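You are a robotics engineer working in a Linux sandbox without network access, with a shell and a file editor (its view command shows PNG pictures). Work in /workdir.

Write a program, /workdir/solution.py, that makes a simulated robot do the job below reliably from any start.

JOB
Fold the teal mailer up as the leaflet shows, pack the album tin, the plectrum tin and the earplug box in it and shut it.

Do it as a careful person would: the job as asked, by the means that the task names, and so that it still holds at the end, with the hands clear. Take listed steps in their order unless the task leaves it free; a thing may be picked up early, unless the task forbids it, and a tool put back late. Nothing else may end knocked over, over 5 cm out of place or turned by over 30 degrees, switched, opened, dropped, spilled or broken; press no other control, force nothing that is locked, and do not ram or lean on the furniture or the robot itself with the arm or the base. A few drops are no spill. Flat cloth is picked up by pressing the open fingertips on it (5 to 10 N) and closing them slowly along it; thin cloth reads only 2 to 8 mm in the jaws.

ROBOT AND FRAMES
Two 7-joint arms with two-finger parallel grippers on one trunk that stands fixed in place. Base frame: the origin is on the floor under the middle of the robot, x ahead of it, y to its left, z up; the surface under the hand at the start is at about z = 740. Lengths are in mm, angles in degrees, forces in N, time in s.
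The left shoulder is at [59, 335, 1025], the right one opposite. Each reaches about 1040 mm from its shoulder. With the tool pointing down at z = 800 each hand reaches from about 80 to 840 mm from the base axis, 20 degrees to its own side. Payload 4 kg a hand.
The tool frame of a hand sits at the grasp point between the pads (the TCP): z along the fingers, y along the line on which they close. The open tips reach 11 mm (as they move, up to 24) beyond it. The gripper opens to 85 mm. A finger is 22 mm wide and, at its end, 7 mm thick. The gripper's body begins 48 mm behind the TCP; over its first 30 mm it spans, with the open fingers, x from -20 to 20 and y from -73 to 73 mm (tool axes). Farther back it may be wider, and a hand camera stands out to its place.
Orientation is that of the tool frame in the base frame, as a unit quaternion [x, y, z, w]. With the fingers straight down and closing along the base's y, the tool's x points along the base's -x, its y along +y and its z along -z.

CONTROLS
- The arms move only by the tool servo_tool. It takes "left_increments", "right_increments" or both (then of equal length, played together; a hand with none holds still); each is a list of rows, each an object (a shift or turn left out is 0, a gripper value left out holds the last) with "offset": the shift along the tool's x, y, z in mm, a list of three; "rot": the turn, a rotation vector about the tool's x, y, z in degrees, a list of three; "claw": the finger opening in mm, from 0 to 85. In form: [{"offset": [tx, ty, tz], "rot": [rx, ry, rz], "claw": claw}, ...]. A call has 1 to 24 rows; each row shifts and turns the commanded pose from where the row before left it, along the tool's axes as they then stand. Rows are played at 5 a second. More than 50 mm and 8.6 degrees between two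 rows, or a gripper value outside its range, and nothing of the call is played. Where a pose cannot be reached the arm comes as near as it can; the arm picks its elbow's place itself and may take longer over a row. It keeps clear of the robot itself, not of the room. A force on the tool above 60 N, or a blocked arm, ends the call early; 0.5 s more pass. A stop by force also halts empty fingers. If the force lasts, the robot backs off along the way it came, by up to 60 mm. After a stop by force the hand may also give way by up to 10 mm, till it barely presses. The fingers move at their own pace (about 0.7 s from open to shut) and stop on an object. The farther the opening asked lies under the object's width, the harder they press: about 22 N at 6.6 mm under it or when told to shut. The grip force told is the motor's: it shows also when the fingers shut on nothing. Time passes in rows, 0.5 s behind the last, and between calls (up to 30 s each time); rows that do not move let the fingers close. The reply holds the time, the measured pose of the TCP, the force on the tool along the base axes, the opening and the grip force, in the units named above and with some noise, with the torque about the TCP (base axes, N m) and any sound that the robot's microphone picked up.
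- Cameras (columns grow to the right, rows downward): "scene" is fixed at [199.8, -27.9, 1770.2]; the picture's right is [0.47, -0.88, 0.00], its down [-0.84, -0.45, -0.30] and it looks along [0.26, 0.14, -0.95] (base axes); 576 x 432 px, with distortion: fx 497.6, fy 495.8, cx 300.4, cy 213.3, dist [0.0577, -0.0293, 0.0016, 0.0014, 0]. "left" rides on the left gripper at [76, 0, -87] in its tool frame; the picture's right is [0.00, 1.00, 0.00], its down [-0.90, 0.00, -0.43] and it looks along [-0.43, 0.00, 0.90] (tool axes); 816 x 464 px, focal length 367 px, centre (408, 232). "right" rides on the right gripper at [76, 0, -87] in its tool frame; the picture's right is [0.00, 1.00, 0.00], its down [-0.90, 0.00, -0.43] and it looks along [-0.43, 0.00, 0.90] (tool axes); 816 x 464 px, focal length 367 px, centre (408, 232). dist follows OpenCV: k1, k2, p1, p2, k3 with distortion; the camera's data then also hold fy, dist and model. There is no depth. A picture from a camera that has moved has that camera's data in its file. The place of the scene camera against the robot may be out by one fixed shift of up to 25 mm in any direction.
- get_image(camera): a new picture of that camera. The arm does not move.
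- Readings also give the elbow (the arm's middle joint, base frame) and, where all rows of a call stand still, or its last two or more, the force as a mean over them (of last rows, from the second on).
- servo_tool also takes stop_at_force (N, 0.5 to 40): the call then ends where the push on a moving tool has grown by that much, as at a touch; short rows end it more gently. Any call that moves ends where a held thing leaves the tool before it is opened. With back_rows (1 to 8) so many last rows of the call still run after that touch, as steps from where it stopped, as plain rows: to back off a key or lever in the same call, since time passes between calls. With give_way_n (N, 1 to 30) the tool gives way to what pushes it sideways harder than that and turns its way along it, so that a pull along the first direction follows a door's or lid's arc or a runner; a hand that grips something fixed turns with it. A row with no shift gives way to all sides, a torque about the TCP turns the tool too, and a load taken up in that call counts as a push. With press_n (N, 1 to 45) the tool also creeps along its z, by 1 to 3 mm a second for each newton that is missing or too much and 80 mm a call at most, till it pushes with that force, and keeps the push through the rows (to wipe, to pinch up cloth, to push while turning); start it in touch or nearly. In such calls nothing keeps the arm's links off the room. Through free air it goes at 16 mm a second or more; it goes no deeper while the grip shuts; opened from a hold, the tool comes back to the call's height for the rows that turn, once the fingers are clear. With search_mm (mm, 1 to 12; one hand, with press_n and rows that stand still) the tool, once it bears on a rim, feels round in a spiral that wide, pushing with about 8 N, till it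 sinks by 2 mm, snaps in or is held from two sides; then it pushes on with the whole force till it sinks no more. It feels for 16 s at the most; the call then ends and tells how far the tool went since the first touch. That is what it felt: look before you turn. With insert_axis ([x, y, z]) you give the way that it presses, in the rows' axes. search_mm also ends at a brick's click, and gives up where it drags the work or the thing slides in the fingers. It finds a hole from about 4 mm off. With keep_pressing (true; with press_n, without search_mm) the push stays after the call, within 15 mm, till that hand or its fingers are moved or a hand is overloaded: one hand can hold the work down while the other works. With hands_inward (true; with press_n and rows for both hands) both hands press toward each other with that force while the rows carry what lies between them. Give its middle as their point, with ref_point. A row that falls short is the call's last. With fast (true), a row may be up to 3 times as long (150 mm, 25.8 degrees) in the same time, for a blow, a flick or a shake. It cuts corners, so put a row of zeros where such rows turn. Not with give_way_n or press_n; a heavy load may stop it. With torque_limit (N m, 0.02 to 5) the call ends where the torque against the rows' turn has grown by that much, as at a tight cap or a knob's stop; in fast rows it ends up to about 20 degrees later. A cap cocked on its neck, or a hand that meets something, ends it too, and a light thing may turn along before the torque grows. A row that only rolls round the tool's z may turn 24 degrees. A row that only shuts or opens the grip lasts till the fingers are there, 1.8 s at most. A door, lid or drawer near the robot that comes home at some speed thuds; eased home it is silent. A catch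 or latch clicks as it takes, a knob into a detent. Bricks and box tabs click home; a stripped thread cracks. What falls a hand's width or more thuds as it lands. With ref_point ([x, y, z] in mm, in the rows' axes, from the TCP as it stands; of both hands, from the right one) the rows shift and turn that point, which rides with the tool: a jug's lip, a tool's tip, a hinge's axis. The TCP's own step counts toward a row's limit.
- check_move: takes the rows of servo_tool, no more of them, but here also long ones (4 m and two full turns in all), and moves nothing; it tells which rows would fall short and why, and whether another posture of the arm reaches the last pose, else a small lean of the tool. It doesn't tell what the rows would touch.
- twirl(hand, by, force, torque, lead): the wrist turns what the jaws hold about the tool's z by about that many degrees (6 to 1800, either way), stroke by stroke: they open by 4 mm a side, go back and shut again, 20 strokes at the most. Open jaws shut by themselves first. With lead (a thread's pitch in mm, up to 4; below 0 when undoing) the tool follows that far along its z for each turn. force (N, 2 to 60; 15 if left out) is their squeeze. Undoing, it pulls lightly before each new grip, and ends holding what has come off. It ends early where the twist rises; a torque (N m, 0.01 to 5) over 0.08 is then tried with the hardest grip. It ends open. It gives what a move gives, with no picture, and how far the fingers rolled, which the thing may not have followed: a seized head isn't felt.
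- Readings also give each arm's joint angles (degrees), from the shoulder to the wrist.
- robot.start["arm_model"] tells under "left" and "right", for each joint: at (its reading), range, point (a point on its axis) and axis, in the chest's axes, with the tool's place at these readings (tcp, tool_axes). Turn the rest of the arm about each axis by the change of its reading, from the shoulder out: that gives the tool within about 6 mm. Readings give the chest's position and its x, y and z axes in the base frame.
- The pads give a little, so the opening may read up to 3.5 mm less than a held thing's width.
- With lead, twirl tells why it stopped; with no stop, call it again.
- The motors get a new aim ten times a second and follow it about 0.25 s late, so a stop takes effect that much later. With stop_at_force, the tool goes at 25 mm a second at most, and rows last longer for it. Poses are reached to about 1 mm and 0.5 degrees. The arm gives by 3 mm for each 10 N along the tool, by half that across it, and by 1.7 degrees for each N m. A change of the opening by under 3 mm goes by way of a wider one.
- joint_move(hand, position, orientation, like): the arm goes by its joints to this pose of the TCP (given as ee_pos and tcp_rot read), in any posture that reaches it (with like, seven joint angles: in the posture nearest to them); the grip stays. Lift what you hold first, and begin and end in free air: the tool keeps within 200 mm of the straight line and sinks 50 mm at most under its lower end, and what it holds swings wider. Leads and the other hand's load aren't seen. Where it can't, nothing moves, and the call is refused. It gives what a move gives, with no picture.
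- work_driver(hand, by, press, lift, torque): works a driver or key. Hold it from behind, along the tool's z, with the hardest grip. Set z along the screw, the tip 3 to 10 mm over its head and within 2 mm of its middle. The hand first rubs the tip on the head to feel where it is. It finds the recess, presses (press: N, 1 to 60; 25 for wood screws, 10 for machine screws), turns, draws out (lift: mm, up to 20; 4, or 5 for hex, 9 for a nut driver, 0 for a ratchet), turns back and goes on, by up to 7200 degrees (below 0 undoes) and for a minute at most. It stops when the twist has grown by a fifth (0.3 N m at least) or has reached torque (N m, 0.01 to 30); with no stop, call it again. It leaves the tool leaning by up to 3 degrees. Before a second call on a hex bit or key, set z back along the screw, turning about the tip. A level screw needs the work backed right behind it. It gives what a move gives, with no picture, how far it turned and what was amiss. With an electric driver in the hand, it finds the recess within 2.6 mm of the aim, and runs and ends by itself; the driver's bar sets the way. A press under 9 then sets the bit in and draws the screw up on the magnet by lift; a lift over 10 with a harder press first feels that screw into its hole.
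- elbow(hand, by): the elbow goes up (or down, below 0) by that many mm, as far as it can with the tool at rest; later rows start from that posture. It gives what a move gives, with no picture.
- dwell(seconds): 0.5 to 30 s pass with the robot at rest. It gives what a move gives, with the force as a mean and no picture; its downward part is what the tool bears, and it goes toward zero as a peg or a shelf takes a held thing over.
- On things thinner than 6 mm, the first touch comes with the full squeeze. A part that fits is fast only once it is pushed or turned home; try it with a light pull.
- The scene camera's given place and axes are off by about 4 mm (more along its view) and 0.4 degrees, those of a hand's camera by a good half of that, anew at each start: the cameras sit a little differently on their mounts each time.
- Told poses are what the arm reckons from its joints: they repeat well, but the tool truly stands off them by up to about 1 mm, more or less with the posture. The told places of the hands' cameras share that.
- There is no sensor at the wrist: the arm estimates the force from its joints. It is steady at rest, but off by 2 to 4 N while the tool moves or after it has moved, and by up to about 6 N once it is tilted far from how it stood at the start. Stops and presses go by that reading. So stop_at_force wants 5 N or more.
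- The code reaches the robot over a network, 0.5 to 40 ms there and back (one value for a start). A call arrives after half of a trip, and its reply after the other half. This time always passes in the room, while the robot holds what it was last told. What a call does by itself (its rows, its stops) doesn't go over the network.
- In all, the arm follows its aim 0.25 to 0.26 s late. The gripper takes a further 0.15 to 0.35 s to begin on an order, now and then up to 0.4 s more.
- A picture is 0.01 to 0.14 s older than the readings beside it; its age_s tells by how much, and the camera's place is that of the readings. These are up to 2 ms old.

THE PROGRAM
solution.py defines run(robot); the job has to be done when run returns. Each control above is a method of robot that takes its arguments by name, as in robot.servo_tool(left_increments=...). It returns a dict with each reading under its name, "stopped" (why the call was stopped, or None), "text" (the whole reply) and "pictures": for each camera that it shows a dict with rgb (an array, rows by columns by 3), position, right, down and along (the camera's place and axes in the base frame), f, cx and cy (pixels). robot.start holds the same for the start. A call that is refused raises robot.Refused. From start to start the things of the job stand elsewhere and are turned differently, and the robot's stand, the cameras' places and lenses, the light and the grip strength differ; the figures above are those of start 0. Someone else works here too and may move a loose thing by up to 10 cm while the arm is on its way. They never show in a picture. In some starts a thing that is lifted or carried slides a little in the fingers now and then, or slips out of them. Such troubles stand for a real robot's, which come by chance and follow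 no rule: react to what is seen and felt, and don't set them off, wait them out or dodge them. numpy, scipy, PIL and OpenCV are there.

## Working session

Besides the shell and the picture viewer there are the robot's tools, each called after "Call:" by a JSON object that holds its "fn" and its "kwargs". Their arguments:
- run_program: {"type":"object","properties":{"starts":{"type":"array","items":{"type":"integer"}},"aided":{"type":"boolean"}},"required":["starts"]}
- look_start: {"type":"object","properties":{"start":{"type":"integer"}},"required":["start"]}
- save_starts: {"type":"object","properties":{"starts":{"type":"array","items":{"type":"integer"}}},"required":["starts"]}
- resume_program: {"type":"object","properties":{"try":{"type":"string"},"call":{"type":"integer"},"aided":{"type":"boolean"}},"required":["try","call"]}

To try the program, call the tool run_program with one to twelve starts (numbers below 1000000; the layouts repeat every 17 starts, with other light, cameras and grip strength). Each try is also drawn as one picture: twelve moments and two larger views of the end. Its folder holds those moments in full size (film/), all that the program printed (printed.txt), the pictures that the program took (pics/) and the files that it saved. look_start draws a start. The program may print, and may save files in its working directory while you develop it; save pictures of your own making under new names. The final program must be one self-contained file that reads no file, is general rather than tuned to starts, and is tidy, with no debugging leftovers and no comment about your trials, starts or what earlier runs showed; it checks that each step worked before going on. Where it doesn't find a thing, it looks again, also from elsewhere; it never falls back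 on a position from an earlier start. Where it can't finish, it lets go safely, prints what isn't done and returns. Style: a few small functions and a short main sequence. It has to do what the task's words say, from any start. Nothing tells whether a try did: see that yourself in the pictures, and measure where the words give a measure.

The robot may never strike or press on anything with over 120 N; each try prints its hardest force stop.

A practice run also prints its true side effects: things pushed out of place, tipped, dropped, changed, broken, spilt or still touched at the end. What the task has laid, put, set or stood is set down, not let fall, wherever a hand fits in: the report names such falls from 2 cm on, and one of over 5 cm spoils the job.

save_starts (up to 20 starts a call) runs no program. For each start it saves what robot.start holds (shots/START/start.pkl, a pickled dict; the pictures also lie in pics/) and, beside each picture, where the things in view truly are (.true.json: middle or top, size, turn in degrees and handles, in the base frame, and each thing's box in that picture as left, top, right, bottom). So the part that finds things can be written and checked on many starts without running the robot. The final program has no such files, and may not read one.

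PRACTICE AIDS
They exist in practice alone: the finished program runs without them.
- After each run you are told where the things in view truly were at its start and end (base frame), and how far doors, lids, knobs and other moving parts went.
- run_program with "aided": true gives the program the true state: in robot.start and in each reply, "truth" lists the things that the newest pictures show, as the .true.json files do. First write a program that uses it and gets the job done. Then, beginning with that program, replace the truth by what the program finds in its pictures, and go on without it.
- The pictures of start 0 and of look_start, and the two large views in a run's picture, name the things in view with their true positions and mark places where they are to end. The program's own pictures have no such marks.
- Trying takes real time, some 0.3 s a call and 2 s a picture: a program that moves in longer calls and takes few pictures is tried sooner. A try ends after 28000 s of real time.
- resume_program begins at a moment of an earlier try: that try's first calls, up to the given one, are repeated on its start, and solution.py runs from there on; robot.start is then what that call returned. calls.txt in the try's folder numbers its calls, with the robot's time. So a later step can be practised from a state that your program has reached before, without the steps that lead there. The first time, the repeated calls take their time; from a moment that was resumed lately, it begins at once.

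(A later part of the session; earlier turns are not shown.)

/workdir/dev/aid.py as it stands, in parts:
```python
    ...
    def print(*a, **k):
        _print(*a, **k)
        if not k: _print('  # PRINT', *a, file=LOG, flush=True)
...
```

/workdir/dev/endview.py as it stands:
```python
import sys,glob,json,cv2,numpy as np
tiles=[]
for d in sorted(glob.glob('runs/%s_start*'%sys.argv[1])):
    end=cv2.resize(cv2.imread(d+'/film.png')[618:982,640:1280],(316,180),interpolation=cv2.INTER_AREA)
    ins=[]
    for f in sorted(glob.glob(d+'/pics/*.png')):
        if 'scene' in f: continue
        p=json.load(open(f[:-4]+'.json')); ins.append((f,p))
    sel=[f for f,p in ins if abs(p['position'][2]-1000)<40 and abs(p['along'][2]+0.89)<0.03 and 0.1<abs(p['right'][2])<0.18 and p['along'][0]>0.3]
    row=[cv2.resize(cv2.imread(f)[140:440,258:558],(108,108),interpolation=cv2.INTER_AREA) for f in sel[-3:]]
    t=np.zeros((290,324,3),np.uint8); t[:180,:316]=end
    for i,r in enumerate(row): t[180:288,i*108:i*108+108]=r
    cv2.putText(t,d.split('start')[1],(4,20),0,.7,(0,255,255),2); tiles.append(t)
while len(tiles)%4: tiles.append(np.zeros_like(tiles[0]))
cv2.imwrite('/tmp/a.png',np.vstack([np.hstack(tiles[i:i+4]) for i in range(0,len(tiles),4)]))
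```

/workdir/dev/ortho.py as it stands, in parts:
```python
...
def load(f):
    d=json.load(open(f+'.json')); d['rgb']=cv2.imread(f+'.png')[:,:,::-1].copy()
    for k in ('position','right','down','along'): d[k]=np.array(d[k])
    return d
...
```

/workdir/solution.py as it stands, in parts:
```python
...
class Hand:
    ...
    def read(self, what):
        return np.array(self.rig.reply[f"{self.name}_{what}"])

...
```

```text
truly, parts that move: teal mailer right lid wing turns from 90 (shut) to 0 (open) degrees: 0 at the start, -1.8 to 161 on the way, 93.5 at the end; teal mailer right back ear turns from 90 (shut) to 0 (open) degrees: 0 at the start, -34 to 151 on the way, 89.5 at the end; teal mailer left inner wall turns from 90 (shut) to 0 (open) degrees: 0 at the start, 0 to 108.6 on the way, 86.8 at the end; teal mailer lid turns from 90 (shut) to 0 (open) degrees: -0 at the start, -55.4 to 91.7 on the way, 91.6 at the end; teal mailer back wall turns from 90 (shut) to 0 (open) degrees: -0 at the start, -0 to 90.9 on the way, 90.9 at the end; teal mailer left wall top turns from 90 (shut) to 0 (open) degrees: 0 at the start, -1 to 98.2 on the way, 92.6 at the end; teal mailer tuck flap turns from 90 (shut) to 0 (open) degrees: -0 at the start, -0 to 118.2 on the way, 88 at the end; teal mailer right outer wall turns from 90 (shut) to 0 (open) degrees: -0 at the start, -0 to 90.4 on the way, 89.6 at the end
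The mailer is folded, packed and shut.

start 343: the program ran to its end; ended at 704 s after 299 calls; force stops 0; side effects: none; picture: runs/069_start343/film.png
truly, at the start (base frame, mm): teal mailer middle [430.0, 30.0, 741.0], turned -63.0 degrees; album tin middle [358.0, 331.0, 748.0], turned -90.0 degrees; teal mailer inside top [434.0, 32.0, 743.0], turned -63.0 degrees; plectrum tin middle [478.0, 287.0, 748.0], turned 80.0 degrees; earplug box middle [456.0, -297.0, 748.0], turned -91.0 degrees; teal mailer right inner wall middle [520.0, -144.0, 741.0], turned to 0.0 degrees (shut 90.0, open 0.0); teal mailer right wall top middle [503.0, -110.0, 741.0], turned to 0.0 degrees (shut 90.0, open 0.0); teal mailer right outer wall middle [485.0, -76.0, 741.0], turned to -0.0 degrees (shut 90.0, open 0.0); teal mailer right back ear middle [556.0, -22.0, 741.0], turned to 0.0 degrees (shut 90.0, open 0.0); teal mailer right front ear middle [400.0, -103.0, 741.0], turned to -0.0 degrees (shut 90.0, open 0.0); leaflet middle [798.0, -107.0, 873.0], turned -95.0 degrees; teal mailer right lid wing middle [632.0, 24.0, 741.0], turned to 0.0 degrees (shut 90.0, open 0.0); teal mailer left lid wing middle [542.0, 199.0, 741.0], turned to 0.0 degrees (shut 90.0, open 0.0); teal mailer left back ear middle [461.0, 163.0, 741.0], turned to 0.0 degrees (shut 90.0, open 0.0); teal mailer left inner wall middle [340.0, 204.0, 741.0], turned to 0.0 degrees (shut 90.0, open 0.0); teal mailer back wall middle [510.0, 71.0, 741.0], turned to -0.0 degrees (shut 90.0, open 0.0)
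truly, at the end (base frame, mm): teal mailer middle [478.0, 4.0, 741.0], turned -90.0 degrees; album tin middle [479.0, 4.0, 751.0], turned -180.0 degrees; earplug box middle [481.0, 2.0, 783.0], turned 0.0 degrees; teal mailer right wall top middle [478.0, -76.0, 812.0], turned to 92.7 degrees (shut 90.0, open 0.0); teal mailer right outer wall middle [478.0, -80.0, 777.0], turned to 89.6 degrees (shut 90.0, open 0.0); teal mailer right front ear middle [448.0, -76.0, 775.0], turned to 89.5 degrees (shut 90.0, open 0.0); teal mailer right inner wall middle [478.0, -72.0, 777.0], turned to 86.7 degrees (shut 90.0, open 0.0); teal mailer left wall top middle [478.0, 84.0, 812.0], turned to 92.9 degrees (shut 90.0, open 0.0); teal mailer right lid wing middle [481.0, -67.0, 784.0], turned to 93.0 degrees (shut 90.0, open 0.0); teal mailer left lid wing middle [481.0, 74.0, 784.0], turned to 93.4 degrees (shut 90.0, open 0.0); teal mailer left outer wall middle [478.0, 88.0, 777.0], turned to 89.6 degrees (shut 90.0, open 0.0); teal mailer left inner wall middle [478.0, 80.0, 777.0], turned to 86.6 degrees (shut 90.0, open 0.0); teal mailer lid middle [479.0, 4.0, 810.0], turned to 92.5 degrees (shut 90.0, open 0.0); key switch middle [437.0, -495.0, 754.0], turned -90.0 degrees; key switch middle [387.0, -495.0, 754.0], turned -90.0 degrees; teal mailer back wall middle [532.0, 4.0, 777.0], turned to 90.0 degrees (shut 90.0, open 0.0)
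truly, parts that move: teal mailer right inner wall turns from 90 (shut) to 0 (open) degrees: 0 at the start, 0 to 108.5 on the way, 86.7 at the end; teal mailer right wall top turns from 90 (shut) to 0 (open) degrees: 0 at the start, 0 to 98.6 on the way, 92.7 at the end; teal mailer right outer wall turns from 90 (shut) to 0 (open) degrees: -0 at the start, -0 to 90.4 on the way, 89.6 at the end; teal mailer right back ear turns from 90 (shut) to 0 (open) degrees: 0 at the start, -27.8 to 151.3 on the way, 89.5 at the end; teal mailer right front ear turns from 90 (shut) to 0 (open) degrees: -0 at the start, -32.1 to 149.1 on the way, 89.5 at the end; teal mailer right lid wing turns from 90 (shut) to 0 (open) degrees: 0 at the start, -2 to 159.5 on the way, 93 at the end; teal mailer left lid wing turns from 90 (shut) to 0 (open) degrees: 0 at the start, 0 to 161.3 on the way, 93.4 at the end; teal mailer left back ear turns from 90 (shut) to 0 (open) degrees: 0 at the start, -27.8 to 151.2 on the way, 89.5 at the end
The mailer is folded, packed and shut.
```

```bash
cd /workdir && python3 dev/endview.py 069; cmp solution.py old/final068.py && echo same; grep -n "#" solution.py | grep -v -- "-----" | cut -c1-170; grep -n "print(\|open(\|import " solution.py | cut -c1-120; python3 - <<'E'
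import ast,re
s=open('/workdir/solution.py').read(); t=ast.parse(s)
F=[n for n in ast.walk(t) if isinstance(n,ast.FunctionDef)]
print('unused',[n.name for n in F if len(re.findall(r'\b'+n.name+r'\b',s))<2],'longest',max(n.end_lineno-n.lineno for n in F))
E
```

```text
same
171:        if abs(claw - self.claw) > 3:  # the gripper makes a smaller change by way of a wider opening
218:            if "left the tool" in (reply["stopped"] or ""):  # also told where the fingers only let go of card
270:# A state is a dict of the mailer's place, the angle of each fold and the error of each camera's mount.
295:        self.clear = np.float32((aside < 108) | (rows < 272 + 0.55 * np.maximum(aside - 175, 0)))  # of the open fingers
451:# name: length, width, colour of the top and of its print
650:NOOKS = np.array([(129, 54.5, 0), (129, -54.5, 0), (-129, -54.5, 0), (-129, 54.5, 0)])  # between ears and side walls
1113:        table.items[name] = box.frame @ shift(190 * hand.sign, -20, ITEM_HEIGHT) @ turn(Z, -90)  # where to look for it first
1125:    table.packed[name] = laid  # what slipped in may lie beside the pile
7:import contextlib
8:import itertools
9:import re
11:import cv2
12:import numpy as np
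13:from scipy.spatial import ConvexHull
14:from scipy.spatial.distance import cdist
15:from scipy.spatial.transform import Rotation
1264:            print(f"Could not {what}: {trouble}.")
1267:    print("Not done: " + ", ".join(step[0] for step in steps) + "." if steps else "The mailer is folded, packed and
unused ['__getitem__'] longest 26
```

View /tmp/a.png

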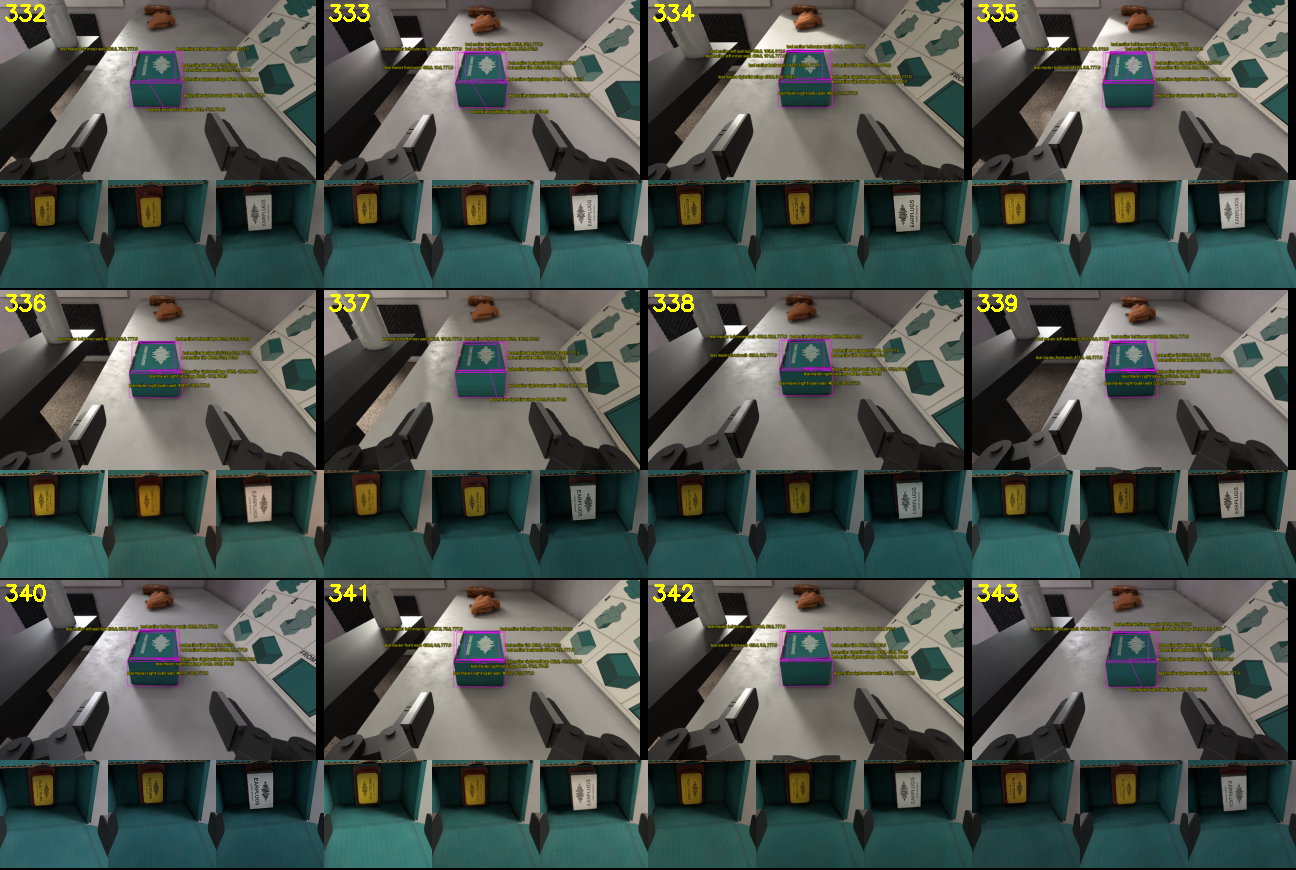

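```bash
cd /workdir; ls runs/069_start340; sed -n '20,22p' runs/069_start340/calls.txt | cut -c1-200; grep -ihc "thud\|left the tool\|stopp" runs/06[89]_start*/calls.txt | tr '\n' ' '; echo; python3 - <<'E'
import glob,json
# close looks taken just above a thing before each grasp
for d in sorted(glob.glob('/workdir/runs/06[89]_start*')):
    P=[json.load(open(f)) for f in sorted(glob.glob(d+'/pics/*.json')) if 'scene' not in f and 'true' not in f]
    low=[(i,p) for i,p in enumerate(P) if 850<p['position'][2]<895 and p['along'][2]<-.72]
    print(d[-3:],sum(i<45 for i,_ in low),sum(i>=45 for i,_ in low),end=' | ')
E
```

```text
calls.txt
film
film.png
pics
printed.txt
solution.py
20 41.2 s servo_tool
21 42.5 s servo_tool
22 46.2 s servo_tool
0 0 0 0 0 0 0 0 0 0 0 0 0 0 0 0 0 0 0 0 0 0 0 0 
320 1 3 | 321 2 3 | 322 2 3 | 323 2 3 | 324 2 3 | 325 1 3 | 326 3 3 | 327 2 3 | 328 2 3 | 329 2 3 | 330 2 3 | 331 3 3 | 332 3 3 | 333 2 3 | 334 2 3 | 335 1 3 | 336 2 3 | 337 1 3 | 338 2 3 | 339 2 3 | 340 2 4 | 341 2 3 | 342 1 3 | 343 2 3 | 
```

```bash
cd /workdir && python3 - <<'E'
import glob,json,cv2,numpy as np
F=[f for f in sorted(glob.glob('/workdir/runs/069_start340/pics/*.json')) if 'scene' not in f and 'true' not in f]
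P=[json.load(open(f)) for f in F]
low=[i for i,p in enumerate(P) if 850<p['position'][2]<895 and p['along'][2]<-.72 and i>=45]
for i in low: print(F[i].split('/')[-1],np.round(P[i]['position']))
cv2.imwrite('/tmp/a.png',np.vstack([np.hstack([cv2.resize(cv2.imread(F[i+k][:-5]+'.png'),(306,174)) for i in low]) for k in(-1,0)]))
C=[l.split() for l in open('/workdir/runs/069_start340/calls.txt') if l[0].isdigit()]
G=[k for k,c in enumerate(C) if 'get_image' in c]
for i in low: k=G[i-2]; print([' '.join((c[1],c[3][:5])) for c in C[k:k+6]])
E
```

```text
265_left.json [295. 292. 862.]
288_left.json [513. 307. 864.]
293_left.json [427. 300. 863.]
321_right.json [ 532. -352.  863.]
['564.5 get_i', '566.2 servo', '568.3 servo', '569.6 servo', '572.9 servo', '572.9 get_i']
['602.6 get_i', '604.8 servo', '606.1 servo', '606.1 get_i', '608.5 servo', '608.5 get_i']
['608.5 get_i', '610.8 servo', '612.1 servo', '612.2 get_i', '614.5 servo', '615.9 servo']
['655.8 get_i', '657.2 servo', '659.5 servo', '660.9 servo', '664.4 servo', '664.4 get_i']
```

View /tmp/a.png

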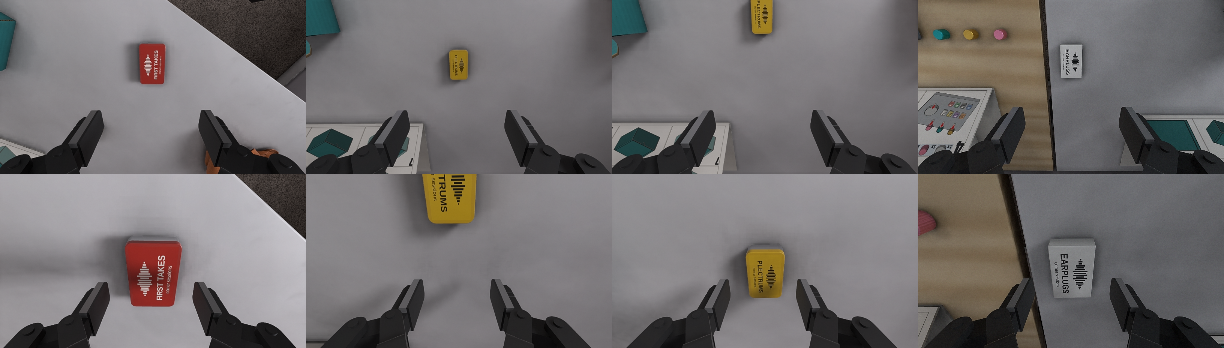

